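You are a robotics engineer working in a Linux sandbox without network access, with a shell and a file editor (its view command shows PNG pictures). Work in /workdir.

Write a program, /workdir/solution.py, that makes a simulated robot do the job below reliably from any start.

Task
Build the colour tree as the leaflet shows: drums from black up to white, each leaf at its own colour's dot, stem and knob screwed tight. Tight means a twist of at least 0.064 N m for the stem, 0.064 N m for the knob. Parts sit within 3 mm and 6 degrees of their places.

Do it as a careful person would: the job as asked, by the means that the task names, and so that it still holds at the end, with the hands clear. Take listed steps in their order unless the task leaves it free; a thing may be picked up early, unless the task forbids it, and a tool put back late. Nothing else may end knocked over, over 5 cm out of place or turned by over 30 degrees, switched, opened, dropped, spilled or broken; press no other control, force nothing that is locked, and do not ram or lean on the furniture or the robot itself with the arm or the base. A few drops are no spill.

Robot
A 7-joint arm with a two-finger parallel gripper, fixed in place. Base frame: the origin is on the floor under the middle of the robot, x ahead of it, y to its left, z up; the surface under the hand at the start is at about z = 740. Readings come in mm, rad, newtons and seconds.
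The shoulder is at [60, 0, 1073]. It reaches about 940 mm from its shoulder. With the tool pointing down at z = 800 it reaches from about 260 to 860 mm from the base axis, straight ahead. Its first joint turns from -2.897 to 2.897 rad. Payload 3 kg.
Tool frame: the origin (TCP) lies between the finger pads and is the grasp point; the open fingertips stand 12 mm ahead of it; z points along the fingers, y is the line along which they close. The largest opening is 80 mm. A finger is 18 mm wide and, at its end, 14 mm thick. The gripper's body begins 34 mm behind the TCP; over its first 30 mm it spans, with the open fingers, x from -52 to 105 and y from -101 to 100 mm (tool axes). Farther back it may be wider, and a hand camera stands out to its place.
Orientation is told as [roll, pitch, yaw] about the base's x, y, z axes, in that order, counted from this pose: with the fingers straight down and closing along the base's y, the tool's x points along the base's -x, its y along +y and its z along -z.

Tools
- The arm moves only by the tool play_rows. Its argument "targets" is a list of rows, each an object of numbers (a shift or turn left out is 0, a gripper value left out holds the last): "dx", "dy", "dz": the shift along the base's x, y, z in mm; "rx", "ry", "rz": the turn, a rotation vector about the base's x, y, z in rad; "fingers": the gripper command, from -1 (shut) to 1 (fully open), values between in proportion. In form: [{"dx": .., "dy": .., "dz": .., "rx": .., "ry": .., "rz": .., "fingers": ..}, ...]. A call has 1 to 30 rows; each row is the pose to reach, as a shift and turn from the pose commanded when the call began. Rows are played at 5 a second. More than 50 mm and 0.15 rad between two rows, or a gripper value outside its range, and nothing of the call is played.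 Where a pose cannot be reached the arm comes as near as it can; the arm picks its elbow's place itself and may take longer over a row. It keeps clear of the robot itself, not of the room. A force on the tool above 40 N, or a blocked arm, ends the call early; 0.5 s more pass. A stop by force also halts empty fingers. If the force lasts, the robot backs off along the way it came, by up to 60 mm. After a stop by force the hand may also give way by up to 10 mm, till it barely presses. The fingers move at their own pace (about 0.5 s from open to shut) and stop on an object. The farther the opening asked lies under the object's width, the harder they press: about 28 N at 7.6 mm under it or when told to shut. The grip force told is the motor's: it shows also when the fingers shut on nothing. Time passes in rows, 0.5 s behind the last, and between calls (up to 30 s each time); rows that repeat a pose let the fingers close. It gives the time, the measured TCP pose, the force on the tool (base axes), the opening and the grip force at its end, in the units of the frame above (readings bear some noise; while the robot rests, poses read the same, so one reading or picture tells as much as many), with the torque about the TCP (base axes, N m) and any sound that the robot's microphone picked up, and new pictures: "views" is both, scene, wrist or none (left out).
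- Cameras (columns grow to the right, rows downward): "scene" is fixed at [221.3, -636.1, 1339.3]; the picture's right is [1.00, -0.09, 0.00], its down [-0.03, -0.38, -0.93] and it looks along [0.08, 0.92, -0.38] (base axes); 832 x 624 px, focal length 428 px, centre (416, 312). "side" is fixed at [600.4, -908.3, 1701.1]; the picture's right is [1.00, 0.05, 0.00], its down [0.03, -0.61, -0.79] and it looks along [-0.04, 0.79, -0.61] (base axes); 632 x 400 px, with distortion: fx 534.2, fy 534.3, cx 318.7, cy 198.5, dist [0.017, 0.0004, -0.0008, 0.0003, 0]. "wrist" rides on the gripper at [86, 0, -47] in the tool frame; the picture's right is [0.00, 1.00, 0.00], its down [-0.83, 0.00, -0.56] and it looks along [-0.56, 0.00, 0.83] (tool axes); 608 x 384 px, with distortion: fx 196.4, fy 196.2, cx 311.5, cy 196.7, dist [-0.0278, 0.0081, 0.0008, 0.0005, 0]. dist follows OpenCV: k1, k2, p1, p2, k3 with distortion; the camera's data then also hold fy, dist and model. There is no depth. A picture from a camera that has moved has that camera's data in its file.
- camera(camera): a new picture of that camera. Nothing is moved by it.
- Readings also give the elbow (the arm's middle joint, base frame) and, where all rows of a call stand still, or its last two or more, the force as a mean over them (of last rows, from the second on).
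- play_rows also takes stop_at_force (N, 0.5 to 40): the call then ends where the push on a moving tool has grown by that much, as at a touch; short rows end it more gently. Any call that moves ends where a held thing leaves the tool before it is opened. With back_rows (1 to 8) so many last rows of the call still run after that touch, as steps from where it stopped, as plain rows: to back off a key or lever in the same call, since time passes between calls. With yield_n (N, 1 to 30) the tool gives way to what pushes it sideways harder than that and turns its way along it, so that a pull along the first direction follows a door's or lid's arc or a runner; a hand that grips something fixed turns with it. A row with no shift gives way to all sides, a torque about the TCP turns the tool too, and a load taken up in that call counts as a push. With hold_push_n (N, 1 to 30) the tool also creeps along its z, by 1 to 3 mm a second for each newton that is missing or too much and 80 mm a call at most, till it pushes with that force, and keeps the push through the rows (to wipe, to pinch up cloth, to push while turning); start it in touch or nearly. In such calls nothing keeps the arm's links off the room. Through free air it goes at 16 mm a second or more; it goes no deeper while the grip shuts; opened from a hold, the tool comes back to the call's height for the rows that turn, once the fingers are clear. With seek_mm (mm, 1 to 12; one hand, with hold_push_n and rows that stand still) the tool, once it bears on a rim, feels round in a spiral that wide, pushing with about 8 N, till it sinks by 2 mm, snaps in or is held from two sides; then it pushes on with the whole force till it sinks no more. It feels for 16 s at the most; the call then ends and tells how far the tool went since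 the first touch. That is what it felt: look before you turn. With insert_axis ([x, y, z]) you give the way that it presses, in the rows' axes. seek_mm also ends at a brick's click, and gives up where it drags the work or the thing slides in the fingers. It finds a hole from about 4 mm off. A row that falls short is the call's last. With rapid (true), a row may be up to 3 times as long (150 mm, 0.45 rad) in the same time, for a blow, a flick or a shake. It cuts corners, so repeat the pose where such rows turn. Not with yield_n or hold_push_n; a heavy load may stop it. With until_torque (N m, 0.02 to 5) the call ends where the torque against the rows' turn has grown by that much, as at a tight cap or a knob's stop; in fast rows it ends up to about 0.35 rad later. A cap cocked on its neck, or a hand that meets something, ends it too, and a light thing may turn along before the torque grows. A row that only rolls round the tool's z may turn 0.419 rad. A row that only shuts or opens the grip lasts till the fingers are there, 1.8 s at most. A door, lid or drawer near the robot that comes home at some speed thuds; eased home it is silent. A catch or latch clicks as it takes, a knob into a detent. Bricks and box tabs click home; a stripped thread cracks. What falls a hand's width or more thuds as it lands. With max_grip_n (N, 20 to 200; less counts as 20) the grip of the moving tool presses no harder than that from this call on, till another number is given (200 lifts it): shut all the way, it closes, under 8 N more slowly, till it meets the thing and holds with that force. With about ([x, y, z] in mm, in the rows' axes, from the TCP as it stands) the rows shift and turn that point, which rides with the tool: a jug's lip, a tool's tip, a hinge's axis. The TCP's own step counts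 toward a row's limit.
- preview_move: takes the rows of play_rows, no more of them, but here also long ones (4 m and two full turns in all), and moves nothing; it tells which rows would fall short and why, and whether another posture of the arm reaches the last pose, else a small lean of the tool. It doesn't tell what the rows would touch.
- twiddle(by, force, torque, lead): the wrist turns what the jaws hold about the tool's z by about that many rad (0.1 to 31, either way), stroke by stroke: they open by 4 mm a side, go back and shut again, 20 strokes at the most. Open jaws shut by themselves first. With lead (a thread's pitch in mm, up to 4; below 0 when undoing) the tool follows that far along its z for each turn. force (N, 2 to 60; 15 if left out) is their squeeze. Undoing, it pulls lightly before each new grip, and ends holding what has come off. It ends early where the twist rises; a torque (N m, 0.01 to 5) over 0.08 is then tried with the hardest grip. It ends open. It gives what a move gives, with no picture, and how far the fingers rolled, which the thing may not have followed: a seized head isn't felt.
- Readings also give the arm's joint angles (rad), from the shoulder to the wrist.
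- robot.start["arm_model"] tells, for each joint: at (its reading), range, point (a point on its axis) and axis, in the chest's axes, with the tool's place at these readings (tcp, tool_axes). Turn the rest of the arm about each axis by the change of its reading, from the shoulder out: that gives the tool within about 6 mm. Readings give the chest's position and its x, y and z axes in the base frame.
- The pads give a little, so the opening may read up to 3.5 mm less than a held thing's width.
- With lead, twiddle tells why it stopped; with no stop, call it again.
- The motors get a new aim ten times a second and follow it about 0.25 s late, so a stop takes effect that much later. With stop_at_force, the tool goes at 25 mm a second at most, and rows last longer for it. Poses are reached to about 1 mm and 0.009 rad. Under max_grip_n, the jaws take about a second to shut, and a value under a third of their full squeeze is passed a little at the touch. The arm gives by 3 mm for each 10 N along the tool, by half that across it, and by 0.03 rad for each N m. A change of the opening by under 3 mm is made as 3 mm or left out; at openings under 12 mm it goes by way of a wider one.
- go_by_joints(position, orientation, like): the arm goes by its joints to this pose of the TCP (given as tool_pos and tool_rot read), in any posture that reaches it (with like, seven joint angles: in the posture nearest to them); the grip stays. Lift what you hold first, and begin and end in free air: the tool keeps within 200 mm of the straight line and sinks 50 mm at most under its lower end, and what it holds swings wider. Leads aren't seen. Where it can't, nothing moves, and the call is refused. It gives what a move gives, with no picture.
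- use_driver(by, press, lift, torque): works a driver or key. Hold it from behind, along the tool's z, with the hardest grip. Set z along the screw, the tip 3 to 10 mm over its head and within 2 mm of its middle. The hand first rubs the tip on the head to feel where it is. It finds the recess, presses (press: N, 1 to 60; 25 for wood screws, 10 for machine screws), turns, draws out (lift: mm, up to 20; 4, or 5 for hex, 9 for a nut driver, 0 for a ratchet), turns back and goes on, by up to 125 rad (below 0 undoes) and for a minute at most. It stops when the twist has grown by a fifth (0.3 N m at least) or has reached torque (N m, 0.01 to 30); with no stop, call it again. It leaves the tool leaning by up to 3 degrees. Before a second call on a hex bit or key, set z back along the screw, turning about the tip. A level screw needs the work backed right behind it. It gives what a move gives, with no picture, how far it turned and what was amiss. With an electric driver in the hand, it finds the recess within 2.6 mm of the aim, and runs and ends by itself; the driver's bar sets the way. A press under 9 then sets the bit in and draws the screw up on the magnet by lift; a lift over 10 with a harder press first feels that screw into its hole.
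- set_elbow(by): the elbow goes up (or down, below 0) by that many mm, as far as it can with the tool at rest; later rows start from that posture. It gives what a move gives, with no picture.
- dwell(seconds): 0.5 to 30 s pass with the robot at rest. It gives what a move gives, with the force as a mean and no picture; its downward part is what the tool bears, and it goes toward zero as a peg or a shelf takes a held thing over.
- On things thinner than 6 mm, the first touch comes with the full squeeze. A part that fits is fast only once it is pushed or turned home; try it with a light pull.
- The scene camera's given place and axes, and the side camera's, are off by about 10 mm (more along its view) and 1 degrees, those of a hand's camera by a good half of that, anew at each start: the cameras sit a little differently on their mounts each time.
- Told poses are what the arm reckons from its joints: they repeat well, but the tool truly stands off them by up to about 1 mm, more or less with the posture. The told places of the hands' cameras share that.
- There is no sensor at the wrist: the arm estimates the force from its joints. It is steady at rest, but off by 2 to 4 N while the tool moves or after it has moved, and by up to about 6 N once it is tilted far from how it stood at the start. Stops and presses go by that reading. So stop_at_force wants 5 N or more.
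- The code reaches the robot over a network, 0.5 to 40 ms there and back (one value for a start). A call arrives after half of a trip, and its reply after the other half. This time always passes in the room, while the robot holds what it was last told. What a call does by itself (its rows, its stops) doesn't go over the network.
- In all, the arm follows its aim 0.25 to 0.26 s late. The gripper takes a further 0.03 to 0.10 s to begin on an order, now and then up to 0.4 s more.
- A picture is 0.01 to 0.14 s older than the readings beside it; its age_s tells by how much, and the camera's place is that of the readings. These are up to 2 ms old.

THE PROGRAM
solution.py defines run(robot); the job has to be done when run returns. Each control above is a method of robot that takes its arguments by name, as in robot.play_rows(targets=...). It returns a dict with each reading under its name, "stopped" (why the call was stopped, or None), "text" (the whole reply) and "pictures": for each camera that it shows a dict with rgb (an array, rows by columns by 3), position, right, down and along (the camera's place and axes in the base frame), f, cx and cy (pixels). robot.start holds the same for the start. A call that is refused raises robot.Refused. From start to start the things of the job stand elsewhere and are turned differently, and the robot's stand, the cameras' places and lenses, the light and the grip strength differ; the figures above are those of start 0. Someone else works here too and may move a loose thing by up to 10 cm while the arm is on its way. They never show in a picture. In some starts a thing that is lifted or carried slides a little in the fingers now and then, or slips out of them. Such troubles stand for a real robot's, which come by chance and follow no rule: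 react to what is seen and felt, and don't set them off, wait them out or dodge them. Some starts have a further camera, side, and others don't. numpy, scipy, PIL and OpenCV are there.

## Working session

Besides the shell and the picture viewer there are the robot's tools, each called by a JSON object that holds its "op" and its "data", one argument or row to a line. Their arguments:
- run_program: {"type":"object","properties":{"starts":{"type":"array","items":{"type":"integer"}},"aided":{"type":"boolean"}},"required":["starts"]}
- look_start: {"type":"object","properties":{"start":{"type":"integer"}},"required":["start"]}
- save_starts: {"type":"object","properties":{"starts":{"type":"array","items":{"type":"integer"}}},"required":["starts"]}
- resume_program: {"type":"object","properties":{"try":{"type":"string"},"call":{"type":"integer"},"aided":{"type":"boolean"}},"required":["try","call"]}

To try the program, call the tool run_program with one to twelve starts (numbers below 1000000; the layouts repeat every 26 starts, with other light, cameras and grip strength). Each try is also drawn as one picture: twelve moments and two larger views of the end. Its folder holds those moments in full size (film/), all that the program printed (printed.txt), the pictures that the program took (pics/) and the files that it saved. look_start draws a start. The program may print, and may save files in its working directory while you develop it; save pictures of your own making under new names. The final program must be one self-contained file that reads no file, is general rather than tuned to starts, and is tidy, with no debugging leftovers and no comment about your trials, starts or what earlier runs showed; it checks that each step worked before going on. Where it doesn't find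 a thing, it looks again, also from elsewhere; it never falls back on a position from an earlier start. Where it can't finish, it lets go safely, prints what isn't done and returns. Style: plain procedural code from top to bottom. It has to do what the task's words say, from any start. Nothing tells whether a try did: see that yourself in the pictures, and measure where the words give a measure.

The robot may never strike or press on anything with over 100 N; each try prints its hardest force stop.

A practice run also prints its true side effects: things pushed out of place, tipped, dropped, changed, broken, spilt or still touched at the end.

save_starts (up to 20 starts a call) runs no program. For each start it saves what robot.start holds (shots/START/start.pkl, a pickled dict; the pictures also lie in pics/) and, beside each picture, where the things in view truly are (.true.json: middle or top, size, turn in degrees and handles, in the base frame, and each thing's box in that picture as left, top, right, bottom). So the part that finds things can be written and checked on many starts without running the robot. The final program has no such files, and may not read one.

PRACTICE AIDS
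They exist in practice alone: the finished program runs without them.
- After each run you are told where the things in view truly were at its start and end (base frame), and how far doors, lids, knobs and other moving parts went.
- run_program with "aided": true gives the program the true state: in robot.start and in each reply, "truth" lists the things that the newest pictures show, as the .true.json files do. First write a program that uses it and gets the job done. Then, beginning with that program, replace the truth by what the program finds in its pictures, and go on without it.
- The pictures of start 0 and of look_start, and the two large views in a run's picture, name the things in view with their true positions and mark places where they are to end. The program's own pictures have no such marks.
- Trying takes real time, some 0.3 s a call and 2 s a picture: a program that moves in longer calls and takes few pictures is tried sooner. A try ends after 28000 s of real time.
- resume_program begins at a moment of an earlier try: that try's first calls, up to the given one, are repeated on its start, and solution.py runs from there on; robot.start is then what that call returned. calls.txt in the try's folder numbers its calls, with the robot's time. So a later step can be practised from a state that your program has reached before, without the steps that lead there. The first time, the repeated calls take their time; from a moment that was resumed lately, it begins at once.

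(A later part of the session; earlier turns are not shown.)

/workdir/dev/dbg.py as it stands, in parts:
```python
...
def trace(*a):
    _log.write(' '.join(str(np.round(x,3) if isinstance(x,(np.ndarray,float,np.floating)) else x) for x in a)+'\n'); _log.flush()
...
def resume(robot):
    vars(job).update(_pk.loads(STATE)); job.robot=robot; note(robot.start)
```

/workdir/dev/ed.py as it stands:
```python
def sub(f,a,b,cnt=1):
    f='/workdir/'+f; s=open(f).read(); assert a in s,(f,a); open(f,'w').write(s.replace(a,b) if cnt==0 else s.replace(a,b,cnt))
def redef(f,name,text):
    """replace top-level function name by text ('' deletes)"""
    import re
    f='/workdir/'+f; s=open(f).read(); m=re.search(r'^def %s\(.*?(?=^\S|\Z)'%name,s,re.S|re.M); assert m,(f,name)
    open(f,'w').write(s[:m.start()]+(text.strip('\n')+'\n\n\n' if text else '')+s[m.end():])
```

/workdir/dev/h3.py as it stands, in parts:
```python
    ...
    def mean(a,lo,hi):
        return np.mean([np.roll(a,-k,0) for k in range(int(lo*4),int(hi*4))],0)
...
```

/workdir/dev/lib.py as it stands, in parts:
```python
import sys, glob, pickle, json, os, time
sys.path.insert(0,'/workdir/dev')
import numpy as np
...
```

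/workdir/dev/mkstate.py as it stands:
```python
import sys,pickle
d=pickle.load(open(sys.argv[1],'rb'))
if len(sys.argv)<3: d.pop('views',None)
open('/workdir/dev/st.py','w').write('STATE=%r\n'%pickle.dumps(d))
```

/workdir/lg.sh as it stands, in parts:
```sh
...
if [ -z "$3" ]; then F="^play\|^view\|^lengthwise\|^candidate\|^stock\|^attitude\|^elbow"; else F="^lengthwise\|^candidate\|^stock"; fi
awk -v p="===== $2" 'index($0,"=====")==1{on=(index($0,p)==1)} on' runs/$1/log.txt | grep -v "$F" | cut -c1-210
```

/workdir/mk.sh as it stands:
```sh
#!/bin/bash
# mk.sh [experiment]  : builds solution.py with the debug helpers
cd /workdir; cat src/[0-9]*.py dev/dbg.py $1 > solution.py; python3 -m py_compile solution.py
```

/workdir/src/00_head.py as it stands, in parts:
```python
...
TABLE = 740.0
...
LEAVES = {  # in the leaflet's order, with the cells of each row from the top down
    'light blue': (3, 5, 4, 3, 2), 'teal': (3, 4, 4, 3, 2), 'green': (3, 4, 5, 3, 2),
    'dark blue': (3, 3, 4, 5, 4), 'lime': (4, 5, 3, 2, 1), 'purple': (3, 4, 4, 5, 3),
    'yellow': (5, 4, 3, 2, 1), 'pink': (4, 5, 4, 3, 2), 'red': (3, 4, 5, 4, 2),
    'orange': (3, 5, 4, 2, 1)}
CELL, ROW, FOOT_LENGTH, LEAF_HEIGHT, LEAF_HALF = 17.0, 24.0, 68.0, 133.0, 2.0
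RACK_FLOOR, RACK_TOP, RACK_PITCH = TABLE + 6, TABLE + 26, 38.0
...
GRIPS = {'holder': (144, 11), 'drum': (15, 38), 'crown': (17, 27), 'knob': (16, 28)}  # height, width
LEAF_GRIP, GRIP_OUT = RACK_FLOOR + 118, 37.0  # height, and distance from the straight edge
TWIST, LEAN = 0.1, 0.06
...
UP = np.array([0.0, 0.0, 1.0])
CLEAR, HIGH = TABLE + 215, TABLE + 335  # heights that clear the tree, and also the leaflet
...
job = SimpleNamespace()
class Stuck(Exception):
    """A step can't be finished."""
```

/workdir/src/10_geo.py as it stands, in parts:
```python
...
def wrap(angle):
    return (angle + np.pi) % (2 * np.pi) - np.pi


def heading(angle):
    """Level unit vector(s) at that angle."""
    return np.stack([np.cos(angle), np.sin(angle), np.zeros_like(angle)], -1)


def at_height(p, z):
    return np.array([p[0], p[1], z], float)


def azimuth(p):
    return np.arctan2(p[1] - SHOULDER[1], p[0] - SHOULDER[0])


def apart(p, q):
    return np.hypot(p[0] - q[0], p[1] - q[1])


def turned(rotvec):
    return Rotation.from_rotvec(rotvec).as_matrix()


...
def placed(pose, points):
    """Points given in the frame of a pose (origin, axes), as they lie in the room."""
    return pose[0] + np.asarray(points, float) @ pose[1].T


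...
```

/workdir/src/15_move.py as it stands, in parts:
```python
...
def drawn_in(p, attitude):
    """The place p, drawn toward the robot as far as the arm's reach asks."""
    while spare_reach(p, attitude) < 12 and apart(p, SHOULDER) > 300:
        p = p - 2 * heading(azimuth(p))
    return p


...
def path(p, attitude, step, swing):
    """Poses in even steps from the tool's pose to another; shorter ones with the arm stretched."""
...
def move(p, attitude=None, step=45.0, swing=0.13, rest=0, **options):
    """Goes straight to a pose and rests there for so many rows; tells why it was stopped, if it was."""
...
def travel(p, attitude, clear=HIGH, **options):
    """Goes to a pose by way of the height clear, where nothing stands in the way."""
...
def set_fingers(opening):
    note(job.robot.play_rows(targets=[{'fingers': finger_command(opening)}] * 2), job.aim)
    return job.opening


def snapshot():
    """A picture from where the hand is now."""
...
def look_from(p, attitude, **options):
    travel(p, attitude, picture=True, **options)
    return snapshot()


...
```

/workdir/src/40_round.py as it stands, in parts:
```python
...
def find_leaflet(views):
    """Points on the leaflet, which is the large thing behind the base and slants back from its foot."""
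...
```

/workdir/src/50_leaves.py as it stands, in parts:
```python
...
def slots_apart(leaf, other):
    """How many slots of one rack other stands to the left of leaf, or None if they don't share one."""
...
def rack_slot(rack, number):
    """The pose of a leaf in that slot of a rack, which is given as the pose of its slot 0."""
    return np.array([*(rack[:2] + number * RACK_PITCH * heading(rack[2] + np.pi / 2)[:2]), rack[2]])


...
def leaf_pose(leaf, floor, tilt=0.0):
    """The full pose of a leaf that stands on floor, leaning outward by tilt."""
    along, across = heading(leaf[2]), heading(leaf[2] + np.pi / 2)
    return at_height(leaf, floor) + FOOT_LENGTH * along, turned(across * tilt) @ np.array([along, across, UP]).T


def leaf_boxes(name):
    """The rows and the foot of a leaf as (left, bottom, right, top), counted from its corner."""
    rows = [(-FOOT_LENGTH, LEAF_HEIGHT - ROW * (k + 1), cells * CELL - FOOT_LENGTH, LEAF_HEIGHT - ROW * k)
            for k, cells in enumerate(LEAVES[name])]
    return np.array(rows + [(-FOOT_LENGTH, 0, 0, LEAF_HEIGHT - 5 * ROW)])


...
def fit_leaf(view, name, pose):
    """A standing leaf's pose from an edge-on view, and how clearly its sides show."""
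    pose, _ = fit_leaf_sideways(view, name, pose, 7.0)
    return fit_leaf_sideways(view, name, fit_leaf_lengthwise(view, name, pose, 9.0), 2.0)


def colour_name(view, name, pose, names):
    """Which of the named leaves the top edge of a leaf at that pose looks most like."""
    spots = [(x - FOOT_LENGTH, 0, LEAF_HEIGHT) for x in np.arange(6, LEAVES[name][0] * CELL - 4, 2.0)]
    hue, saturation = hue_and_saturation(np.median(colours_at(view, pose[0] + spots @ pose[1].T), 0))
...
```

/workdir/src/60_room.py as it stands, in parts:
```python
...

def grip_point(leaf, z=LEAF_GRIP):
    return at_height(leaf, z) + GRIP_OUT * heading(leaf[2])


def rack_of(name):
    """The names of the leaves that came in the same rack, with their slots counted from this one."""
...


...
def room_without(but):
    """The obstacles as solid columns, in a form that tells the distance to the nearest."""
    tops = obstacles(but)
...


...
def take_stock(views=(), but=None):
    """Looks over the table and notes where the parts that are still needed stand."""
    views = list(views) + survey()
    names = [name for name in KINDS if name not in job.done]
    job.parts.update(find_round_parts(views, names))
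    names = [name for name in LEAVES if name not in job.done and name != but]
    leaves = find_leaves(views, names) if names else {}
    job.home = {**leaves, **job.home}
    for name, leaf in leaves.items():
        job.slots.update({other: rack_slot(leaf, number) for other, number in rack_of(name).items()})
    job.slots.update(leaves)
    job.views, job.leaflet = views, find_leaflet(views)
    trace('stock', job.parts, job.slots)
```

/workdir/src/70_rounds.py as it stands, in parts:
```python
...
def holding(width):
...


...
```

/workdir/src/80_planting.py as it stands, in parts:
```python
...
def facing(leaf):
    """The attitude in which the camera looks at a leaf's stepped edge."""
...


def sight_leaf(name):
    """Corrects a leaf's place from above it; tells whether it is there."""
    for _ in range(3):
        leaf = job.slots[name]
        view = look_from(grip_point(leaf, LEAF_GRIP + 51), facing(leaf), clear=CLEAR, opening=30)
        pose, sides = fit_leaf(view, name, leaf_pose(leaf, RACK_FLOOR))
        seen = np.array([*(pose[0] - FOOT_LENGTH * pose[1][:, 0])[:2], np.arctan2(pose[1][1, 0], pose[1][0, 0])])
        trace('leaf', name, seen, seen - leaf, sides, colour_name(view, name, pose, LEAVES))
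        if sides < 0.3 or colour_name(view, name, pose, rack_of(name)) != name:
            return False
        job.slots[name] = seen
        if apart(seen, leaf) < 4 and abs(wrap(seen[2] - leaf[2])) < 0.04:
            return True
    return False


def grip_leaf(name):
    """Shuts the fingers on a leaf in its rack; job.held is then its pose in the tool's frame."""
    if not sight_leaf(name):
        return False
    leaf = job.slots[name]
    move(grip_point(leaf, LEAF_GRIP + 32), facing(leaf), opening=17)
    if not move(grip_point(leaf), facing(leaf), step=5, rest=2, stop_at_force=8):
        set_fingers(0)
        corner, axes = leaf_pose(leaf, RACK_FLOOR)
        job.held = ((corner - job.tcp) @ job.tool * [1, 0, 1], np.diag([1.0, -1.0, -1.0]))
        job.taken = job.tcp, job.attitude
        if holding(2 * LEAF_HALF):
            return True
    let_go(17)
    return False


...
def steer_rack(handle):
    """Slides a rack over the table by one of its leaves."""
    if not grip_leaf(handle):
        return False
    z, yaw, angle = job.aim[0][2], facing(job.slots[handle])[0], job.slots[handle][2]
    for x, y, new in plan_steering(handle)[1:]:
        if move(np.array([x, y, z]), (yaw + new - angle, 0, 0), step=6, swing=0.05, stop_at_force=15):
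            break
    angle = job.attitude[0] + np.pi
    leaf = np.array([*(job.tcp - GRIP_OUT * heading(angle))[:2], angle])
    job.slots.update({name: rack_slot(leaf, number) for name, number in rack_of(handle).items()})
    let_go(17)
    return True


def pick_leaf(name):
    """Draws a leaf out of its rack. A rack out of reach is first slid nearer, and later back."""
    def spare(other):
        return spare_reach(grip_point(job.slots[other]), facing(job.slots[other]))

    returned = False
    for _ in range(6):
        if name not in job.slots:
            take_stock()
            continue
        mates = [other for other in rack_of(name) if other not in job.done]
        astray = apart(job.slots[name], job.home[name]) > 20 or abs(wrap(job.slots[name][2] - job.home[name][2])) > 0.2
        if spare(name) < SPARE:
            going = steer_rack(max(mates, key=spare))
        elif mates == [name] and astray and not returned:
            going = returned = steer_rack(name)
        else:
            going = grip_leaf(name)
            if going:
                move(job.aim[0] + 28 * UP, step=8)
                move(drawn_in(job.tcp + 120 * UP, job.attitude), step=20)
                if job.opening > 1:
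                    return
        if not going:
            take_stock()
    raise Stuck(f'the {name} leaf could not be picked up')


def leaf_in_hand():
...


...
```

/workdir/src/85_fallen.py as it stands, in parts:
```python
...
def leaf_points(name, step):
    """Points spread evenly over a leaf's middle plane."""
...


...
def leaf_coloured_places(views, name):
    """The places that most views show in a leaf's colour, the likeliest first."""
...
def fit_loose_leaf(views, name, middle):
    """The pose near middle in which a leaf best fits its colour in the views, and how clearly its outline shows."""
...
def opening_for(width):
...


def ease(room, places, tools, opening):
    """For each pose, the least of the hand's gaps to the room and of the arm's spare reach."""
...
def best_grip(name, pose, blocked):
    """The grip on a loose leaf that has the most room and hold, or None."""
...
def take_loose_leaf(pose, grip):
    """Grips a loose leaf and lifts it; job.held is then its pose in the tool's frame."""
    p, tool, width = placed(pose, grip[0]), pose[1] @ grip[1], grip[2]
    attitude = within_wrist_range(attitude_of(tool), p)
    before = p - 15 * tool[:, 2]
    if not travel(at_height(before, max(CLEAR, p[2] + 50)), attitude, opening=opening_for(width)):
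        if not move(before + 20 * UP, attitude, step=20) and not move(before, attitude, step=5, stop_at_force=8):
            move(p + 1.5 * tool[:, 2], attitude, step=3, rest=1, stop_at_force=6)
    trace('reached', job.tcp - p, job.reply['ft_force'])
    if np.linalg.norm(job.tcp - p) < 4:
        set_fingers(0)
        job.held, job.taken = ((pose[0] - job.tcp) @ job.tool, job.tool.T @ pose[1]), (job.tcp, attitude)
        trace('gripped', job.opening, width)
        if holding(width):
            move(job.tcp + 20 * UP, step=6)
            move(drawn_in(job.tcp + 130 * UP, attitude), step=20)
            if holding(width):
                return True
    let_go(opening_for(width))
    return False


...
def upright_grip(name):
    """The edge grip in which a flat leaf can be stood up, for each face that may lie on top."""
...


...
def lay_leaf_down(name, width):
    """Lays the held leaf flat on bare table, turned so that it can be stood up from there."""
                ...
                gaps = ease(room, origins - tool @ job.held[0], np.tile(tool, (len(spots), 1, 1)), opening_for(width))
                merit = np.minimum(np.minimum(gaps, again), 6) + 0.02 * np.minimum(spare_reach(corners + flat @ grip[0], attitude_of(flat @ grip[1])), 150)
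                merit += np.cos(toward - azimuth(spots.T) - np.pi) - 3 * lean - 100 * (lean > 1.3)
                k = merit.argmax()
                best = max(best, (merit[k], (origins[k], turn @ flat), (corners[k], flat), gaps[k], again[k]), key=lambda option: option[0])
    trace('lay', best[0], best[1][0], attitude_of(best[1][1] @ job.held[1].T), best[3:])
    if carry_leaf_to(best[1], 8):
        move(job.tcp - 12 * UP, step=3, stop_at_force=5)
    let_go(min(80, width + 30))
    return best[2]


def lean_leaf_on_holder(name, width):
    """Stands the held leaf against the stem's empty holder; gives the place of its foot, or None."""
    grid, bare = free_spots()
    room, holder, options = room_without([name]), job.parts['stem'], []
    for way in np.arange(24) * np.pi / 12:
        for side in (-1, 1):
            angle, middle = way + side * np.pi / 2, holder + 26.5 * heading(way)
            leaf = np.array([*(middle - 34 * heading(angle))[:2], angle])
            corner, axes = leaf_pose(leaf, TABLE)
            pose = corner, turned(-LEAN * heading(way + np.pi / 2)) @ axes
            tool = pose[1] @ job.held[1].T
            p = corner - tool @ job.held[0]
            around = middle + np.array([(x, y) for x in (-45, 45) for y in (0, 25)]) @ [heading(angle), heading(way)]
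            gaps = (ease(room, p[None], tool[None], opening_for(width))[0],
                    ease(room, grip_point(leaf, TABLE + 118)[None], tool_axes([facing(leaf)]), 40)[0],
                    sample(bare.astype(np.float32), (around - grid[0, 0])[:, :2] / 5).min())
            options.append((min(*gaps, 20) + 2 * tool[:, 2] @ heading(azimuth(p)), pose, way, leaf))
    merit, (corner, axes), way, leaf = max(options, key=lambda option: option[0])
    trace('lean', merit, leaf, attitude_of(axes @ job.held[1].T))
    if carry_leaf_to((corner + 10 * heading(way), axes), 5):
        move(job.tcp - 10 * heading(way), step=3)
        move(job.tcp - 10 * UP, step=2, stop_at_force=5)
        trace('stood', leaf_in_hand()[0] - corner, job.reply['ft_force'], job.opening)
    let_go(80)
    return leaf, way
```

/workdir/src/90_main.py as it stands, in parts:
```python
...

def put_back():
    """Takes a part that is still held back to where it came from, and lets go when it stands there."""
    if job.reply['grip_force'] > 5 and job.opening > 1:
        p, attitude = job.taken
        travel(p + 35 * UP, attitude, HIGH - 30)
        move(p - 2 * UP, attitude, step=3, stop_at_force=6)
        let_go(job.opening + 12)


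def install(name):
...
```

```bash
cd /workdir && python3 - <<'E'
import sys; sys.path.insert(0,'/workdir/dev')
from ed import *
redef('src/80_planting.py','grip_leaf','''
def grip_standing_leaf(leaf, floor, opening):
    """Shuts the fingers on a standing leaf's faces; job.held is then its pose in the tool's frame."""
    p = grip_point(leaf, floor + LEAF_GRIP)
    move(p + 32 * UP, facing(leaf), opening=opening)
    if not move(p, facing(leaf), step=5, rest=2, stop_at_force=8):
        set_fingers(0)
        job.held = ((leaf_pose(leaf, floor)[0] - job.tcp) @ job.tool * [1, 0, 1], np.diag([1.0, -1.0, -1.0]))
        job.taken = job.tcp, job.attitude
        if holding(2 * LEAF_HALF):
            return True
    let_go(opening)
    return False


def grip_leaf(name):
    return sight_leaf(name) and grip_standing_leaf(job.slots[name], RACK_FLOOR, 17)


def lift_leaf(width=2 * LEAF_HALF):
    """Lifts the gripped leaf clear of its neighbours; tells whether it is still held."""
    move(job.aim[0] + 28 * UP, step=8)
    move(drawn_in(job.tcp + 120 * UP, job.attitude), step=20)
    return job.opening > max(1, width - 5)


def move_rack(name, leaf):
    """Notes that the named leaf has that pose now, and that its rack has gone with it."""
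    job.slots.update({other: rack_slot(leaf, number) for other, number in rack_of(name).items()})
''')
sub('src/80_planting.py','''    leaf = np.array([*(job.tcp - GRIP_OUT * heading(angle))[:2], angle])
    job.slots.update({name: rack_slot(leaf, number) for name, number in rack_of(handle).items()})
''','''    move_rack(handle, np.array([*(job.tcp - GRIP_OUT * heading(angle))[:2], angle]))
''')
sub('src/60_room.py',"        job.slots.update({other: rack_slot(leaf, number) for other, number in rack_of(name).items()})\n","        move_rack(name, leaf)\n")
sub('src/80_planting.py','''            if going:
                move(job.aim[0] + 28 * UP, step=8)
                move(drawn_in(job.tcp + 120 * UP, job.attitude), step=20)
                if job.opening > 1:
                    return
        if not going:
            take_stock()
''','''            if going and lift_leaf():
                return
        if not going:
            before = job.slots[name]
            take_stock(but=name)
            if apart(before, job.slots[name]) < 8 and recover_leaf(name):
                return
''')
sub('src/00_head.py',"LEAF_GRIP, GRIP_OUT = RACK_FLOOR + 118, 37.0  # height, and distance from the straight edge","LEAF_GRIP, GRIP_OUT = 118.0, 37.0  # from a leaf's foot, and from its straight edge")
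sub('src/60_room.py',"z=LEAF_GRIP","z=RACK_FLOOR + LEAF_GRIP")
sub('src/80_planting.py',"grip_point(leaf, LEAF_GRIP + 51)","grip_point(leaf) + 51 * UP")
sub('src/80_planting.py',"seen = np.array([*(pose[0] - FOOT_LENGTH * pose[1][:, 0])[:2], np.arctan2(pose[1][1, 0], pose[1][0, 0])])","seen = standing(pose)")
sub('src/50_leaves.py','''def leaf_boxes(''','''def standing(pose):
    """The (x, y, angle) of a leaf that stands at that full pose."""
    return np.array([*placed(pose, [-FOOT_LENGTH, 0, 0])[:2], np.arctan2(pose[1][1, 0], pose[1][0, 0])])


def leaf_boxes(''')
sub('src/90_main.py',"        put_back()\n        take_stock()","        put_back()\n        take_stock(but=name)")
sub('src/85_fallen.py','''        if holding(width):
            move(job.tcp + 20 * UP, step=6)
            move(drawn_in(job.tcp + 130 * UP, attitude), step=20)
            if holding(width):
                return True
''','''        if holding(width) and lift_leaf(width):
            return True
''')
sub('src/85_fallen.py','''    let_go(min(80, width + 30))
    return best[2]
''','''    let_go(min(80, width + 30))
    return placed(best[2], points.mean(0))
''')
sub('src/85_fallen.py','''        trace('stood', leaf_in_hand()[0] - corner, job.reply['ft_force'], job.opening)
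    let_go(80)
    return leaf, way
''','''        trace('stood', leaf_in_hand()[0] - corner, job.reply['ft_force'], job.opening)
    leaf = standing(leaf_in_hand()) if holding(width) else None
    let_go(80)
    return leaf


def find_loose_leaf(name, places):
    """Looks at each place from all round till the leaf is found there; gives its pose, or None."""
    for middle in places:
        attitudes = [(azimuth(middle) + turn, 0, 0) for turn in (3.1, 1.9, 0.7, -0.5, -1.7)]
        views = [look_from(drawn_in(at_height(middle - 90 * heading(attitude[0]), HIGH), attitude), attitude, opening=80)
                 for attitude in attitudes]
        pose, clearness = fit_loose_leaf(views, name, middle)
        trace('loose', name, placed(pose, [8.5 * max(LEAVES[name] + (4,)) - 68, 0, 66.5]), 'tilt', np.degrees(np.arccos(pose[1][2, 2])), 'yaw', np.degrees(standing(pose)[2]), clearness)
        if clearness > 0.25:
            return pose
    return None


def take_upright_leaf(leaf, floor, opening):
    travel(grip_point(leaf, floor + LEAF_GRIP + 45), facing(leaf), opening=opening)
    return grip_standing_leaf(leaf, floor, opening) and lift_leaf()


def recover_leaf(name):
    """Finds a leaf that is not in its slot of the rack, and gets it into the usual grip.

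    A leaf that has fallen is laid flat on bare table, taken by its edges, stood against the
    stem's holder and taken again by its faces.
    """
    places, blocked = leaf_coloured_places(job.views, name), []
    for _ in range(8):
        pose = find_loose_leaf(name, places)
        if pose is None:
            take_stock(but=name)
            pose = find_loose_leaf(name, leaf_coloured_places(job.views, name))
        if pose is None:
            raise Stuck(f'the {name} leaf was not found')
        points, (corner, axes) = placed(pose, leaf_points(name, 8.5)), pose
        places = [points.mean(0)]
        if axes[2, 2] > 0.996 and abs(corner[2] - RACK_FLOOR) < 4:
            if slots_apart(job.slots[name], standing(pose)) is None:
                move_rack(name, standing(pose))
            return take_upright_leaf(standing(pose), RACK_FLOOR, 22)
        grip = None
        if np.abs(points[:, 2] - TABLE - LEAF_HALF).max() < 4:
            face = int(np.sign(axes[2, 1]))
            axes = turned(np.cross(axes[:, 1], face * UP)) @ axes
            pose = at_height(places[0], TABLE + LEAF_HALF) - axes @ leaf_points(name, 8.5).mean(0), axes
            p, tool, width = grip = upright_grip(name)[face]
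            gap = ease(room_without([name]), placed(pose, [p]), (axes @ tool)[None], opening_for(width))[0]
            trace('flat', gap)
            if gap < 1 or any(np.linalg.norm(placed(pose, p) - other) < 12 for other in blocked):
                grip = None
        to_stand, grip = grip is not None, grip or best_grip(name, pose, blocked)
        if grip is None:
            raise Stuck(f'the {name} leaf lies where the hand cannot get at it')
        if not take_loose_leaf(pose, grip):
            blocked.append(placed(pose, grip[0]))
        elif not to_stand:
            places = [lay_leaf_down(name, grip[2])]
        else:
            leaf, places = lean_leaf_on_holder(name, grip[2]), [job.parts['stem']]
            if leaf is not None and take_upright_leaf(leaf, TABLE, 44):
                return True
    raise Stuck(f'the {name} leaf could not be picked up')
''')
E
cat > dev/x31.py <<'E'
# drop every leaf once
_lift=lift_leaf; _dropped=set(); _rng=np.random.default_rng(SEED)
def lift_leaf(width=4.0):
    if job.now in _dropped: return _lift(width)
    _dropped.add(job.now)
    move(job.aim[0]+28*UP,step=8)
    h=_rng.uniform(10,130); off=_rng.normal(size=3)*[3,3,0]; a=job.attitude+_rng.normal(size=3)*[0.03,0.04,0.03]
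    move(drawn_in(job.tcp+h*UP+off,a),a,step=20)
    trace('DROP',job.now,job.tcp)
    set_fingers(20); move(drawn_in(at_height(job.tcp,1030),a)); set_fingers(0)
    return False
_let=let_go
def let_go(o):
    _let(o)
    if job.now in _dropped and job.now not in job.done and o==80: snapshot()
def leaves_from_here(names):
    for name in names:
        try: install(name); print(name,'ok')
        except Stuck as e:
            print(name,'FAILED',e); job.done.append(name); set_fingers(60); move(drawn_in(at_height(job.tcp,HIGH),job.attitude))
E
cat > dev/x32.py <<'E'
def run(robot):
    resume(robot); job.leaflet=find_leaflet(job.views)
    leaves_from_here(list(LEAVES)[:2])
E
grep "=====" runs/025_start57/log.txt | sed -n 7p; awk '$2>365 && $2<420' runs/025_start57/calls.txt | cut -c1-30 | tr '\n' ';'
```

```text
===== light blue 388.8
146 365.2 s play_rows;147 366.0 s play_rows;148 368.1 s play_rows;149 369.3 s play_rows;150 370.6 s play_rows;151 371.9 s play_rows;152 372.7 s play_rows;153 374.6 s play_rows;154 375.7 s play_rows;155 376.8 s play_rows;156 377.8 s play_rows;157 379.8 s play_rows;158 380.5 s play_rows;159 381.8 s play_rows;160 386.0 s play_rows;161 386.9 s play_rows;162 387.8 s play_rows;163 388.8 s play_rows;164 390.6 s play_rows;165 391.8 s play_rows;166 392.8 s play_rows;167 395.1 s play_rows;168 396.2 s play_rows;169 397.6 s play_rows;170 399.3 s play_rows;171 400.2 s play_rows;172 406.8 s play_rows;173 408.0 s play_rows;174 409.2 s play_rows;175 410.6 s play_rows;176 411.7 s play_rows;177 413.9 s play_rows;178 414.8 s play_rows;179 416.1 s play_rows;180 419.3 s play_rows;
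```

```bash
cd /workdir && python3 dev/mkstate.py "runs/025_start57/state_light blue.pkl" keep && echo "SEED=1" >> dev/st.py && ls -la dev/st.py && cat > dev/x32.py <<'E'
def run(robot):
    resume(robot); job.leaflet=np.zeros((0,3)); take_stock()
    leaves_from_here(list(LEAVES)[:2])
E
python3 dev/mkstate.py "runs/025_start57/state_light blue.pkl" && echo "SEED=1" >> dev/st.py && ./mk.sh "dev/st.py dev/x31.py dev/x32.py"
```

```text
-rw-r--r-- 1 agent agent 126995760 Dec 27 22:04 dev/st.py
```

{"op": "resume_program", "data": {
  "try": "025_start57",
  "call": 163,
  "aided": true
}}

```text
start 57: the program ran to its end; ended at 870 s after 233 calls; force stops 0; side effects: none; picture: runs/028_start57/film.png
truly, at the start (base frame, mm): red colour leaf middle [731.0, 231.0, 813.0], turned -162.0 degrees; orange colour leaf middle [407.0, 591.0, 813.0], turned -160.0 degrees; yellow colour leaf middle [754.0, 159.0, 813.0], turned -162.0 degrees; lime colour leaf middle [447.0, 484.0, 813.0], turned -160.0 degrees; green colour leaf middle [394.0, 626.0, 813.0], turned -160.0 degrees; teal colour leaf middle [750.0, 197.0, 813.0], turned -162.0 degrees; light blue colour leaf middle [434.0, 520.0, 813.0], turned -160.0 degrees; dark blue colour leaf middle [765.0, 122.0, 813.0], turned -162.0 degrees; purple colour leaf middle [719.0, 267.0, 813.0], turned -162.0 degrees; pink colour leaf middle [421.0, 555.0, 813.0], turned -160.0 degrees; black drum middle [626.0, 60.0, 752.0], turned 68.0 degrees; dark grey drum middle [394.0, 257.0, 752.0], turned -56.0 degrees; mid grey drum middle [185.0, 457.0, 752.0], turned -148.0 degrees; pale grey drum middle [489.0, 159.0, 752.0], turned -176.0 degrees; white drum middle [316.0, 384.0, 752.0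], turned -127.0 degrees; crown disc middle [705.0, -39.0, 747.0], turned 4.0 degrees
truly, at the end (base frame, mm): red colour leaf middle [731.0, 231.0, 813.0], turned -162.0 degrees; orange colour leaf middle [407.0, 591.0, 813.0], turned -160.0 degrees; yellow colour leaf middle [754.0, 159.0, 813.0], turned -162.0 degrees; lime colour leaf middle [447.0, 484.0, 813.0], turned -160.0 degrees; green colour leaf middle [394.0, 627.0, 813.0], turned -160.0 degrees; teal colour leaf middle [848.0, 228.0, 777.0], turned 18.0 degrees; light blue colour leaf middle [569.0, 411.0, 817.0], turned 81.0 degrees; dark blue colour leaf middle [765.0, 122.0, 813.0], turned -162.0 degrees; purple colour leaf middle [719.0, 267.0, 813.0], turned -162.0 degrees; pink colour leaf middle [420.0, 555.0, 813.0], turned -160.0 degrees; black drum middle [559.0, 346.0, 776.0], turned 112.0 degrees; dark grey drum middle [558.0, 347.0, 800.0], turned -43.0 degrees; mid grey drum middle [558.0, 346.0, 824.0], turned 174.0 degrees; pale grey drum middle [558.0, 346.0, 848.0], turned -161.0 degrees; white drum middle [558.0, 346.0, 872.0], turned -150.0 degrees; crown disc middle [705.0, -39.0, 747.0], turned 4.0 degrees
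light blue ok
teal FAILED the teal leaf could not be picked up
```

```bash
cd /workdir && cat > lr.sh <<'E'
#!/bin/bash
# lr.sh RUN [PART] : recovery log
awk -v p="===== $2" 'index($0,"=====")==1{on=(index($0,p)==1)} on' runs/$1/log.txt | grep -v "^play\|^view\|^candidate\|^stock\|^attitude\|^elbow\|^base\|^fit\|^probe" | awk '/^true/{s=$0; sub(/\] \[[^\]]*\] tilt/,"] tilt",s); if(s!=l)print s; l=s; next}{print}' | sed 's/np.float64//g; s/array//g; s/  */ /g' | cut -c1-170
E
chmod +x lr.sh; ./lr.sh 028_start57
```

```text
===== light blue 423.9
true light blue [434.0, 520.0, 813.0] tilt 0 yaw -160.0 [746.0, 879.0]
leaf light blue [473.489 535.099 -2.787] [ 1.496 1.148 -6.28 ] 0.639 light blue
DROP light blue [439.5 524.2 962.2]
true light blue [431.0, 519.0, 813.0] tilt 0 yaw -160.0 [746.0, 879.0]
leaf light blue [470.197 534.197 -2.787] [-3.292 -0.902 0. ] 0.645 light blue
true light blue [563.0, 423.0, 1006.0] tilt 0 yaw 81.0 [939.0, 1072.0]
slid light blue 0.079
seat light blue 13.953 [-1.3, -0.7, 4.2] [ 0.002 -0.001]
===== teal 503.6
true teal [750.0, 197.0, 813.0] tilt 0 yaw -162.0 [746.0, 879.0]
leaf teal [782.845 208.745 -2.831] [ 3.003 1.105 -6.266] 0.595 teal
DROP teal [748.6 198.2 950.6]
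true teal [848.0, 228.0, 777.0] tilt 93 yaw 18.0 [740.0, 814.0]
leaf teal [788.198 211.045 -2.828] [5.353 2.301 0.003] 0.327 teal
leaf teal [790.816 211.391 -2.837] [ 2.618 0.346 -0.009] 0.321 teal
leaf teal [787.369 211.108 -2.831] [ 7.594 3.185 -6.274] 0.337 teal
leaf teal [790.825 211.465 -2.834] [ 3.456 0.357 -0.003] 0.316 teal
leaf teal [786.427 210.766 -2.831] [ 6.653 2.843 -6.274] 0.329 teal
leaf teal [789.476 211.738 -2.831] [3.049 0.973 0. ] 0.307 teal
leaf teal [787.305 211.297 -2.825] [ 7.531 3.374 -6.268] 0.339 teal
leaf teal [790.537 211.059 -2.834] [ 3.232 -0.238 -0.009] 0.326 teal
leaf teal [786.352 211.899 -2.825] [ 6.078 3.976 -6.263] 0.312 teal
leaf teal [790.225 212.921 -2.819] [3.873 1.022 0.006] 0.31 teal
leaf teal [791.62 211.856 -2.84 ] [ 1.395 -1.065 -0.021] 0.316 teal
```

```bash
cd /workdir && cat runs/02[45]_*/log.txt | grep "^leaf .*\] \[" | sed 's/.*\] //' | awk '{printf "%.1f %s\n",$1-0.05,$2 $3}' | cut -d' ' -f1 | sort | uniq -c | tr '\n' ';'; echo; for r in runs/02[45]_*; do grep "^leaf .*\] \[" $r/log.txt | awk -v r=$r '{s=$0; sub(/.*\] /,"",s); split(s,a," "); if(a[1]<0.45 && a[1]>0.25) print r,$0}'; done | cut -c1-140 | head -30
```

```text
     16 0.1;     12 0.2;     18 0.3;     80 0.4;    138 0.5;     31 0.6;
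runs/024_start14 leaf pink [365.959 460.431  -1.897] [ 0.335  1.152 -6.277] 0.447 pink
runs/024_start21 leaf purple [674.646 280.481  -1.777] [-0.677 -0.063 -6.26 ] 0.39 purple
runs/024_start21 leaf dark blue [818.921 244.956  -1.839] [ 1.865  4.255 -6.28 ] 0.421 dark blue
runs/024_start21 leaf dark blue [818.864 244.557  -1.836] [-0.057 -0.399  0.003] 0.436 dark blue
runs/024_start21 leaf lime [505.353 628.501  -1.747] [-0.041  2.035 -6.289] 0.439 lime
runs/024_start21 leaf purple [671.127 281.416  -1.83 ] [ 0.532  0.055 -6.271] 0.377 purple
runs/024_start21 leaf yellow [779.012 242.129  -1.833] [-1.429 -8.737 -6.274] 0.342 yellow
runs/024_start21 leaf yellow [778.623 242.025  -1.827] [-0.389 -0.104  0.006] 0.359 yellow
runs/024_start21 leaf yellow [782.555 255.692  -1.835] [ 1.167  5.484 -6.266] 0.372 yellow
runs/024_start21 leaf yellow [782.699 255.653  -1.835] [ 0.145 -0.039  0.   ] 0.381 yellow
runs/024_start21 leaf pink [430.572 641.739  -1.751] [-0.957  3.635 -6.28 ] 0.383 pink
runs/024_start21 leaf red [708.155 272.027  -1.832] [-0.231  0.68  -6.263] 0.383 red
runs/024_start21 leaf orange [392.746 648.132  -1.745] [-1.419  3.108 -6.274] 0.384 red
runs/024_start7 leaf lime [534.814 608.042  -2.59 ] [ 2.446  0.99  -6.292] 0.436 lime
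runs/024_start7 leaf lime [534.614 607.46   -2.397] [-0.024 -0.565 -6.295] 0.449 lime
runs/024_start7 leaf pink [485.321 664.687  -2.403] [ 2.821  1.366 -6.301] 0.437 pink
runs/025_start17 leaf purple [782.978 102.682  -1.838] [ 0.432 -0.125 -6.274] 0.421 purple
runs/025_start17 leaf teal [796.236  76.04   -2.136] [ 2.154  2.172 -6.271] 0.424 teal
runs/025_start17 leaf dark blue [860.896  35.884  -2.139] [ 3.109  3.462 -6.274] 0.447 dark blue
runs/025_start17 leaf dark blue [861.024  36.276  -2.136] [0.128 0.392 0.003] 0.431 dark blue
runs/025_start17 leaf lime [517.208 318.662  -2.416] [ 1.921  1.451 -6.289] 0.422 lime
runs/025_start17 leaf purple [728.833 117.007  -2.118] [-1.545  1.693 -6.254] 0.413 purple
runs/025_start17 leaf yellow [827.493  57.84   -2.127] [ 1.559  4.695 -6.263] 0.361 yellow
runs/025_start17 leaf yellow [827.727  57.931  -2.127] [0.233 0.09  0.   ] 0.327 yellow
runs/025_start17 leaf pink [466.857 375.312  -2.422] [ 2.356  1.561 -6.295] 0.346 pink
runs/025_start17 leaf red [817.276  93.412  -1.841] [-0.893  1.08  -6.28 ] 0.419 red
runs/025_start17 leaf orange [441.715 404.207  -2.413] [ 2.607  2.185 -6.286] 0.426 orange
runs/025_start19 leaf lime [587.391 545.99   -2.105] [ 0.018  2.304 -6.289] 0.41 lime
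runs/025_start19 leaf purple [777.654 219.379  -2.526] [-1.572  2.317 -6.254] 0.44 purple
runs/025_start21 leaf dark blue [823.925 248.826  -1.788] [ 0.226  2.819 -6.271] 0.437 dark blue
```

```bash
cd /workdir && python3 - <<'E'
import sys; sys.path.insert(0,'/workdir/dev')
from ed import *
redef('src/80_planting.py','sight_leaf','''
def sight_leaf(name):
    """Corrects a leaf's place from above it; tells whether it is there."""
    leaf = job.slots[name]
    for _ in range(3):
        view = look_from(grip_point(leaf) + 51 * UP, facing(leaf), clear=CLEAR, opening=30)
        pose, sides = fit_leaf(view, name, leaf_pose(leaf, RACK_FLOOR))
        leaf, before = standing(pose), leaf
        trace('leaf', name, leaf, leaf - before, sides, colour_name(view, name, pose, LEAVES))
        if sides < 0.3 or colour_name(view, name, pose, rack_of(name)) != name:
            return False
        if apart(leaf, before) < 4 and abs(wrap(leaf[2] - before[2])) < 0.04:
            job.slots[name] = leaf
            return True
    return False
''')
sub('src/80_planting.py','''            going = grip_leaf(name)
            if going and lift_leaf():
                return
''','''            if grip_leaf(name) and lift_leaf():
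                return
            going = False
''')
sub('src/80_planting.py','''        else:
            if grip_leaf(name) and lift_leaf():
                return
            going = False
''','''        elif grip_leaf(name) and lift_leaf():
            return
        else:
            going = False
''')
sub('src/80_planting.py',"job.slots[name]) < 8 and","job.slots[name]) < 15 and")
E
./mk.sh "dev/st.py dev/x31.py dev/x32.py"
```

```text
(no output)
```

{"op": "resume_program", "data": {
  "try": "025_start57",
  "call": 163,
  "aided": true
}}

```text
start 57: the program ran to its end; ended at 1698 s after 611 calls; force stops 4, the hardest at 40 N; side effects: none; picture: runs/029_start57/film.png
truly, at the start (base frame, mm): red colour leaf middle [731.0, 231.0, 813.0], turned -162.0 degrees; orange colour leaf middle [407.0, 591.0, 813.0], turned -160.0 degrees; yellow colour leaf middle [754.0, 159.0, 813.0], turned -162.0 degrees; lime colour leaf middle [447.0, 484.0, 813.0], turned -160.0 degrees; green colour leaf middle [394.0, 626.0, 813.0], turned -160.0 degrees; teal colour leaf middle [750.0, 197.0, 813.0], turned -162.0 degrees; light blue colour leaf middle [434.0, 520.0, 813.0], turned -160.0 degrees; dark blue colour leaf middle [765.0, 122.0, 813.0], turned -162.0 degrees; purple colour leaf middle [719.0, 267.0, 813.0], turned -162.0 degrees; pink colour leaf middle [421.0, 555.0, 813.0], turned -160.0 degrees; black drum middle [626.0, 60.0, 752.0], turned 68.0 degrees; dark grey drum middle [394.0, 257.0, 752.0], turned -56.0 degrees; mid grey drum middle [185.0, 457.0, 752.0], turned -148.0 degrees; pale grey drum middle [489.0, 159.0, 752.0], turned -176.0 degrees; white drum middle [316.0, 384.0, 752.0], turned -127.0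 degrees; crown disc middle [705.0, -39.0, 747.0], turned 4.0 degrees
truly, at the end (base frame, mm): red colour leaf middle [731.0, 231.0, 813.0], turned -162.0 degrees; orange colour leaf middle [408.0, 590.0, 813.0], turned -160.0 degrees; yellow colour leaf middle [754.0, 159.0, 813.0], turned -162.0 degrees; lime colour leaf middle [447.0, 483.0, 813.0], turned -159.0 degrees; green colour leaf middle [394.0, 625.0, 813.0], turned -159.0 degrees; teal colour leaf middle [53.0, 610.0, 742.0], turned 180.0 degrees; light blue colour leaf middle [329.0, 445.0, 742.0], turned -31.0 degrees; dark blue colour leaf middle [765.0, 122.0, 813.0], turned -162.0 degrees; purple colour leaf middle [719.0, 267.0, 813.0], turned -162.0 degrees; pink colour leaf middle [424.0, 556.0, 813.0], turned -159.0 degrees; black drum middle [559.0, 346.0, 776.0], turned 112.0 degrees; dark grey drum middle [558.0, 347.0, 800.0], turned -43.0 degrees; mid grey drum middle [558.0, 346.0, 824.0], turned 174.0 degrees; pale grey drum middle [558.0, 346.0, 848.0], turned -161.0 degrees; white drum middle [558.0, 346.0, 872.0], turned -150.0 degrees; crown disc middle [705.0, -39.0, 747.0], turned 4.0 degrees
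light blue FAILED the light blue leaf could not be picked up
teal FAILED the teal leaf could not be picked up
```

```bash
cd /workdir && ./lr.sh 029_start57 | head -120; grep -n "40 N\|force on" runs/029_start57/log.txt | cut -c1-200 | head
```

```text
===== light blue 423.2
true light blue [434.0, 520.0, 813.0] tilt 0 yaw -160.0 [746.0, 879.0]
leaf light blue [473.022 535.355 -2.782] [ 1.169 1.451 -6.277] 0.663 light blue
DROP light blue [440.8 523.2 963.7]
true light blue [417.0, 535.0, 829.0] tilt 18 yaw -160.0 [765.0, 893.0]
leaf light blue [772.18 245.305 -2.834] [ 3.284 1.56 -6.277] 0.619 red
loose light blue [417.139 535.508 829.109] tilt 17.117 yaw -159.136 0.318
grip 16.404 (([-34., 0., 129.]), ([ 0.36414716, -0.00340736, -0.29873014]), (4.0, 1))
reached [-0.24 -0.151 -0.969] [3.0, 2.7, -1.2]
gripped 3.2 4.0
lay 7.69 [384.048 489.361 740.548] [ 2.616 -0.002 -0.8 ] ((30.0), (6.0))
true light blue [335.0, 466.0, 742.0] tilt 90 yaw -30.0 [740.0, 744.0]
loose light blue [335.994 466.212 742.054] tilt 90.576 yaw -29.402 1.053
flat 6.0
short ['joint angles: [1.271, 0.079, -0.197, 2.855, 0.0, -0.569, -3.122]', 'out of reach, approached as far as the arm can: row 2 (row 2: joint 6 at its end (1 is at the 
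short ['joint angles: [1.267, 0.106, -0.194, 2.847, -0.002, -0.579, -3.119]', 'out of reach, approached as far as the arm can: row 2 (row 2: joint 6 at its end (1 is at t
short ['joint angles: [1.26, 0.115, -0.194, 2.841, -0.017, -0.572, -3.105]', 'out of reach, approached as far as the arm can: row 2 (row 2: joint 6 at its end (1 is at th
short ['joint angles: [1.262, 0.134, -0.192, 2.834, -0.014, -0.574, -3.107]', 'out of reach, approached as far as the arm can: row 4 (row 4: joint 6 at its end (1 is at t
reached [ -3.7 -7.221 165.151] [0.4, 1.3, -0.9]
loose light blue [335.767 466.135 742.442] tilt 90.239 yaw -29.353 1.052
flat 5.999
grip 16.584 (([-34., 10., 73.]), ([ 1.0585679 , -0.00000104, -0.00000964]), ((68.0), 1))
reached [0.521 0.368 0.2 ] [0.5, -1.9, 2.3]
gripped 66.8 68.0
lay 10.0 [384.342 489.871 742. ] [ 1.045 -0.007 0. ] ((6.336784602626267), (6.0))
true light blue [330.0, 444.0, 742.0] tilt 90 yaw -30.0 [740.0, 744.0]
loose light blue [330.45 444.445 742.436] tilt 90.247 yaw -29.921 1.067
flat 6.0
short ['joint angles: [0.899, 0.007, 0.178, 2.927, 0.04, -0.576, -3.154]', 'out of reach, approached as far as the arm can: row 1 (row 1: joint 6 at its end (1 is at the 
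short ['joint angles: [0.894, 0.016, 0.175, 2.92, 0.028, -0.569, -3.145]', 'out of reach, approached as far as the arm can: row 1 (row 1: joint 6 at its end (1 is at the 
short ['joint angles: [0.897, 0.028, 0.176, 2.918, 0.042, -0.569, -3.157]', 'out of reach, approached as far as the arm can: row 2 (row 2: joint 6 at its end (1 is at the
short ['joint angles: [1.353, 0.047, -0.284, 2.913, 0.016, -0.572, -3.128]', 'out of reach, approached as far as the arm can: row 4 (row 4: joint 6 at its end (1 is at th
reached [ -4.681 -7.945 178.151] [1.1, 1.3, -1.9]
loose light blue [330.32 444.46 741.993] tilt 90.311 yaw -29.871 1.068
flat 6.0
grip 16.585 (([-34., 10., 73.]), ([ 1.04952615, -0.00000091, -0.00000521]), ((68.0), 1))
reached [-0.217 -0.155 0.2 ] [-0.6, -1.5, 3.4]
gripped 66.8 68.0
lay 10.0 [384.342 489.871 742. ] [1.05 0.002 0. ] ((6.181740012778505), (6.0))
true light blue [329.0, 445.0, 742.0] tilt 90 yaw -30.0 [740.0, 744.0]
loose light blue [329.489 445.336 741.723] tilt 90.32 yaw -29.982 1.063
flat 6.0
grip 16.585 (([-34., 10., 73.]), ([ 1.04758568, -0.00000065, -0.00000303]), ((68.0), 1))
reached [-0.082 0.148 -0. ] [-1.6, -1.0, -0.5]
gripped 66.8 68.0
lay 10.0 [384.342 489.871 742. ] [1.049 0. 0. ] ((5.999833651905874), (6.0))
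true light blue [330.0, 445.0, 742.0] tilt 90 yaw -30.0 [740.0, 744.0]
loose light blue [330.193 445.133 742.177] tilt 90.519 yaw -29.815 1.067
flat 5.999
grip 16.584 (([-34., 10., 73.]), ([ 1.05060419, -0.00000263, -0.00001183]), ((68.0), 1))
reached [-0.496 0.286 0.1 ] [0.6, 2.0, -0.9]
gripped 66.8 68.0
lay 10.0 [384.342 489.871 742. ] [ 1.05 -0.004 0. ] ((6.063498994494466), (6.0))
true light blue [329.0, 446.0, 742.0] tilt 90 yaw -30.0 [740.0, 744.0]
loose light blue [329.028 445.534 742.164] tilt 90.392 yaw -30.21 1.063
flat 5.999
grip 16.584 (([-34., 10., 73.]), ([ 1.04365683, -0.00000165, -0.00000901]), ((68.0), 1))
reached [0.081 0.511 0.2 ] [-1.8, 1.4, 3.5]
gripped 66.8 68.0
lay 10.0 [384.342 489.871 742. ] [1.044 0. 0. ] ((6.199511471976507), (6.0))
true light blue [329.0, 445.0, 742.0] tilt 90 yaw -31.0 [740.0, 744.0]
===== teal 1031.3
true teal [750.0, 197.0, 813.0] tilt 0 yaw -162.0 [746.0, 879.0]
leaf teal [462.754 572.979 -2.802] [ 7.045 5.388 -6.33 ] 0.508 pink
leaf teal [782.952 208.898 -2.834] [ 3.829 1.157 -6.28 ] 0.608 teal
DROP teal [748.6 198.2 950.3]
true teal [840.0, 227.0, 777.0] tilt 93 yaw 18.0 [740.0, 815.0]
loose teal [841.701 227.077 778.995] tilt 94.39 yaw 17.435 0.401
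grip 15.69 (([-3.69551813, 0. , 62.53073373]), ([ 0.3236621 , -0.31607688, 0.00160391]), (4.0, (0.6777777777777778)))
reached [ 0.337 -0.211 -1.515] [0.3, 2.1, 1.8]
gripped 3.2 4.0
lay 7.693 [ 67.874 663.742 818.804] [-1.181 -0.003 -0.8 ] ((17.32093218649527), (6.0))
true teal [44.0, 602.0, 742.0] tilt 90 yaw -1.0 [740.0, 744.0]
loose teal [ 43.316 601.677 741.581] tilt 90.317 yaw -1.275 0.962
flat 6.0
reached [-0.465 -0.458 0.051] [0.9, 1.5, -0.5]
gripped 49.6 51.0
lean 21.492 [270.37 555.969 2.88 ] [ 1.312 -0.844 -0.001]
stood [ 0.161 0.01 -0.229] [-0.4, 2.0, 0.2] 49.6
true teal [235.0, 540.0, 762.0] tilt 90 yaw 179.0 [760.0, 764.0]
loose teal [235.025 540.055 761.206] tilt 90.631 yaw 179.132 1.035
grip 18.747 (([-34., -3., 73.]), ([-1.58608383, 0.01101889, -0.01179021]), ((68.0), 1))
reached [ 0.339 0.077 -1.834] [0.1, 0.2, -2.5]
gripped 67.2 68.0
lay 1.045 [ 19.581 675.631 742. ] [-1.568 0.001 -0.002] ((-2.9547372732129134), (6.0))
true teal [55.0, 610.0, 742.0] tilt 90 yaw 180.0 [740.0, 744.0]
loose teal [ 55.134 609.746 741.254] tilt 90.215 yaw 179.989 0.969
flat 6.0
short ['joint angles: [1.538, 0.314, 0.017, 2.62, -0.023, -0.565, -3.138]', 'out of reach, approached as far as the arm can: row 3 (row 3: joint 6 at its end (1 is at the
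short ['joint angles: [1.539, 0.332, 0.016, 2.615, -0.023, -0.579, -3.14]', 'out of reach, approached as far as the arm can: row 1 (row 1: joint 6 at its end (1 is at the
short ['joint angles: [1.552, 0.346, 0.009, 2.606, -0.005, -0.574, -3.152]', 'out of reach, approached as far as the arm can: row 2 (row 2: joint 6 at its end (1 is at th
short ['joint angles: [1.552, 0.365, 0.009, 2.597, -0.007, -0.576, -3.15]', 'out of reach, approached as far as the arm can: row 4 (row 4: joint 6 at its end (1 is at the
reached [ 0.379 -7.223 130.551] [-1.0, 1.5, -1.2]
loose teal [ 55.157 609.681 741.178] tilt 90.213 yaw -179.898 0.967
flat 6.0
grip 16.542 (([-34., -10., 73.]), ([-1.56907576, 0.00000052, -0.00000407]), ((68.0), 1))
reached [0.234 0.219 0.5 ] [-0.5, 0.8, -2.1]
gripped 66.8 68.0
lay 10.0 [ 19.581 675.631 742. ] [-1.573 -0. 0. ] ((6.3997695710240805), (6.0))
loose teal [ 54.153 609.745 741.587] tilt 90.398 yaw -179.982 0.965
flat 6.0
grip 16.543 (([-34., -10., 73.]), ([-1.57052804, 0.00000023, -0.00000041]), ((68.0), 1))
reached [-0.055 0.255 -0. ] [-0.1, 1.1, 3.2]
gripped 74.8 68.0
loose teal [ 54.802 610.32 741.354] tilt 90.197 yaw 179.949 0.968
flat 6.0
grip 16.079 (([-42.5, -10. , 49. ]), ([-1.5717338 , 0.00000034, -0.00000241]), ((51.0), 1))
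reached [0.182 0.088 0.1 ] [-0.2, 0.7, 0.1]
gripped 49.6 51.0
lay 10.0 [ 19.581 675.631 742. ] [-1.572 -0. 0. ] ((6.099896289813955), (6.0))
true teal [54.0, 610.0, 742.0] tilt 90 yaw 180.0 [740.0, 744.0]
loose teal [ 53.807 609.749 741.24 ] tilt 90.171 yaw 179.932 0.975
flat 6.0
grip 16.079 (([-42.5, -10. , 49. ]), ([-1.57198681, 0.00000001, -0.00000002]), ((51.0), 1))
reached [0.172 0.061 0.2 ] [0.6, 0.1, -0.2]
gripped 49.6 51.0
lay 10.0 [ 19.581 675.631 742. ] [-1.568 -0.002 0.002] ((6.09504706808525), (6.0))
true teal [53.0, 610.0, 742.0] tilt 90 yaw 180.0 [740.0, 744.0]
277:play [319.7 444.  752.6] [ 1.045 -0.009  0.004] err [ 0.3 -0.2  3.9] F [-0.2, 1.9, 0.6] 66.8 stopped in row 4: the force on the tool changed by as much a t 748.3 q3 0.038
353:play [319.5 442.9 752.2] [1.052 0.002 0.   ] err [-0.217 -0.155  1.7  ] F [-0.6, -1.5, 3.4] 79.6 stopped in row 7: the force on the tool changed by as much a t 835.9 q3 0.024
363:play [318.3 444.2 752.3] [1.052 0.002 0.   ] err [0.2 0.7 4. ] F [0.8, 0.9, -0.7] 66.8 stopped in row 4: the force on the tool changed by as much a t 850.6 q3 0.031
398:play [318.8 444.1 752. ] [ 1.049  0.002 -0.   ] err [-0.082  0.148  1.5  ] F [-1.6, -1.0, -0.5] 79.6 stopped in row 7: the force on the tool changed by as much a t 894.6 q3 0.028
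408:play [319.1 444.3 752.1] [1.049 0.    0.   ] err [0.4 0.5 4.2] F [0.9, 2.0, 0.0] 66.8 stopped in row 4: the force on the tool changed by as much a t 909.2 q3 0.038
443:play [319.1 444.  752.1] [ 1.053 -0.004  0.   ] err [-0.496  0.286  1.6  ] F [0.6, 2.0, -0.9] 79.6 stopped in row 7: the force on the tool passed its limit at  t 952.3 q3 0.026
453:play [317.6 444.5 752.3] [ 1.044 -0.003  0.   ] err [0.  0.1 4.2] F [0.2, 2.3, 0.1] 66.8 stopped in row 4: the force on the tool changed by as much a t 967.4 q3 0.031
498:play [318.1 444.4 752. ] [1.04 0.   0.  ] err [-0.2  0.3  3.5] F [0.6, 0.4, -1.0] 68.0 stopped in row 4: the force on the tool changed by as much a t 1024.8 q3 0.04
657:play [ 70.9 604.3 799.1] [ 5.1   -0.005 -0.808] err [0.9 0.4 3.7] F [2.2, 2.9, -0.2] 3.2 stopped in row 4: the force on the tool changed by as much a t 1275.6 q3 1.009
691:play [ 33.1 544.8 754.9] [4.693 0.785 0.001] err [-0.489 -1.519  1.111] F [0.9, 1.5, -0.5] 63.2 stopped in row 7: the force on the tool changed by as much a t 1322.2 q3 0.719
```

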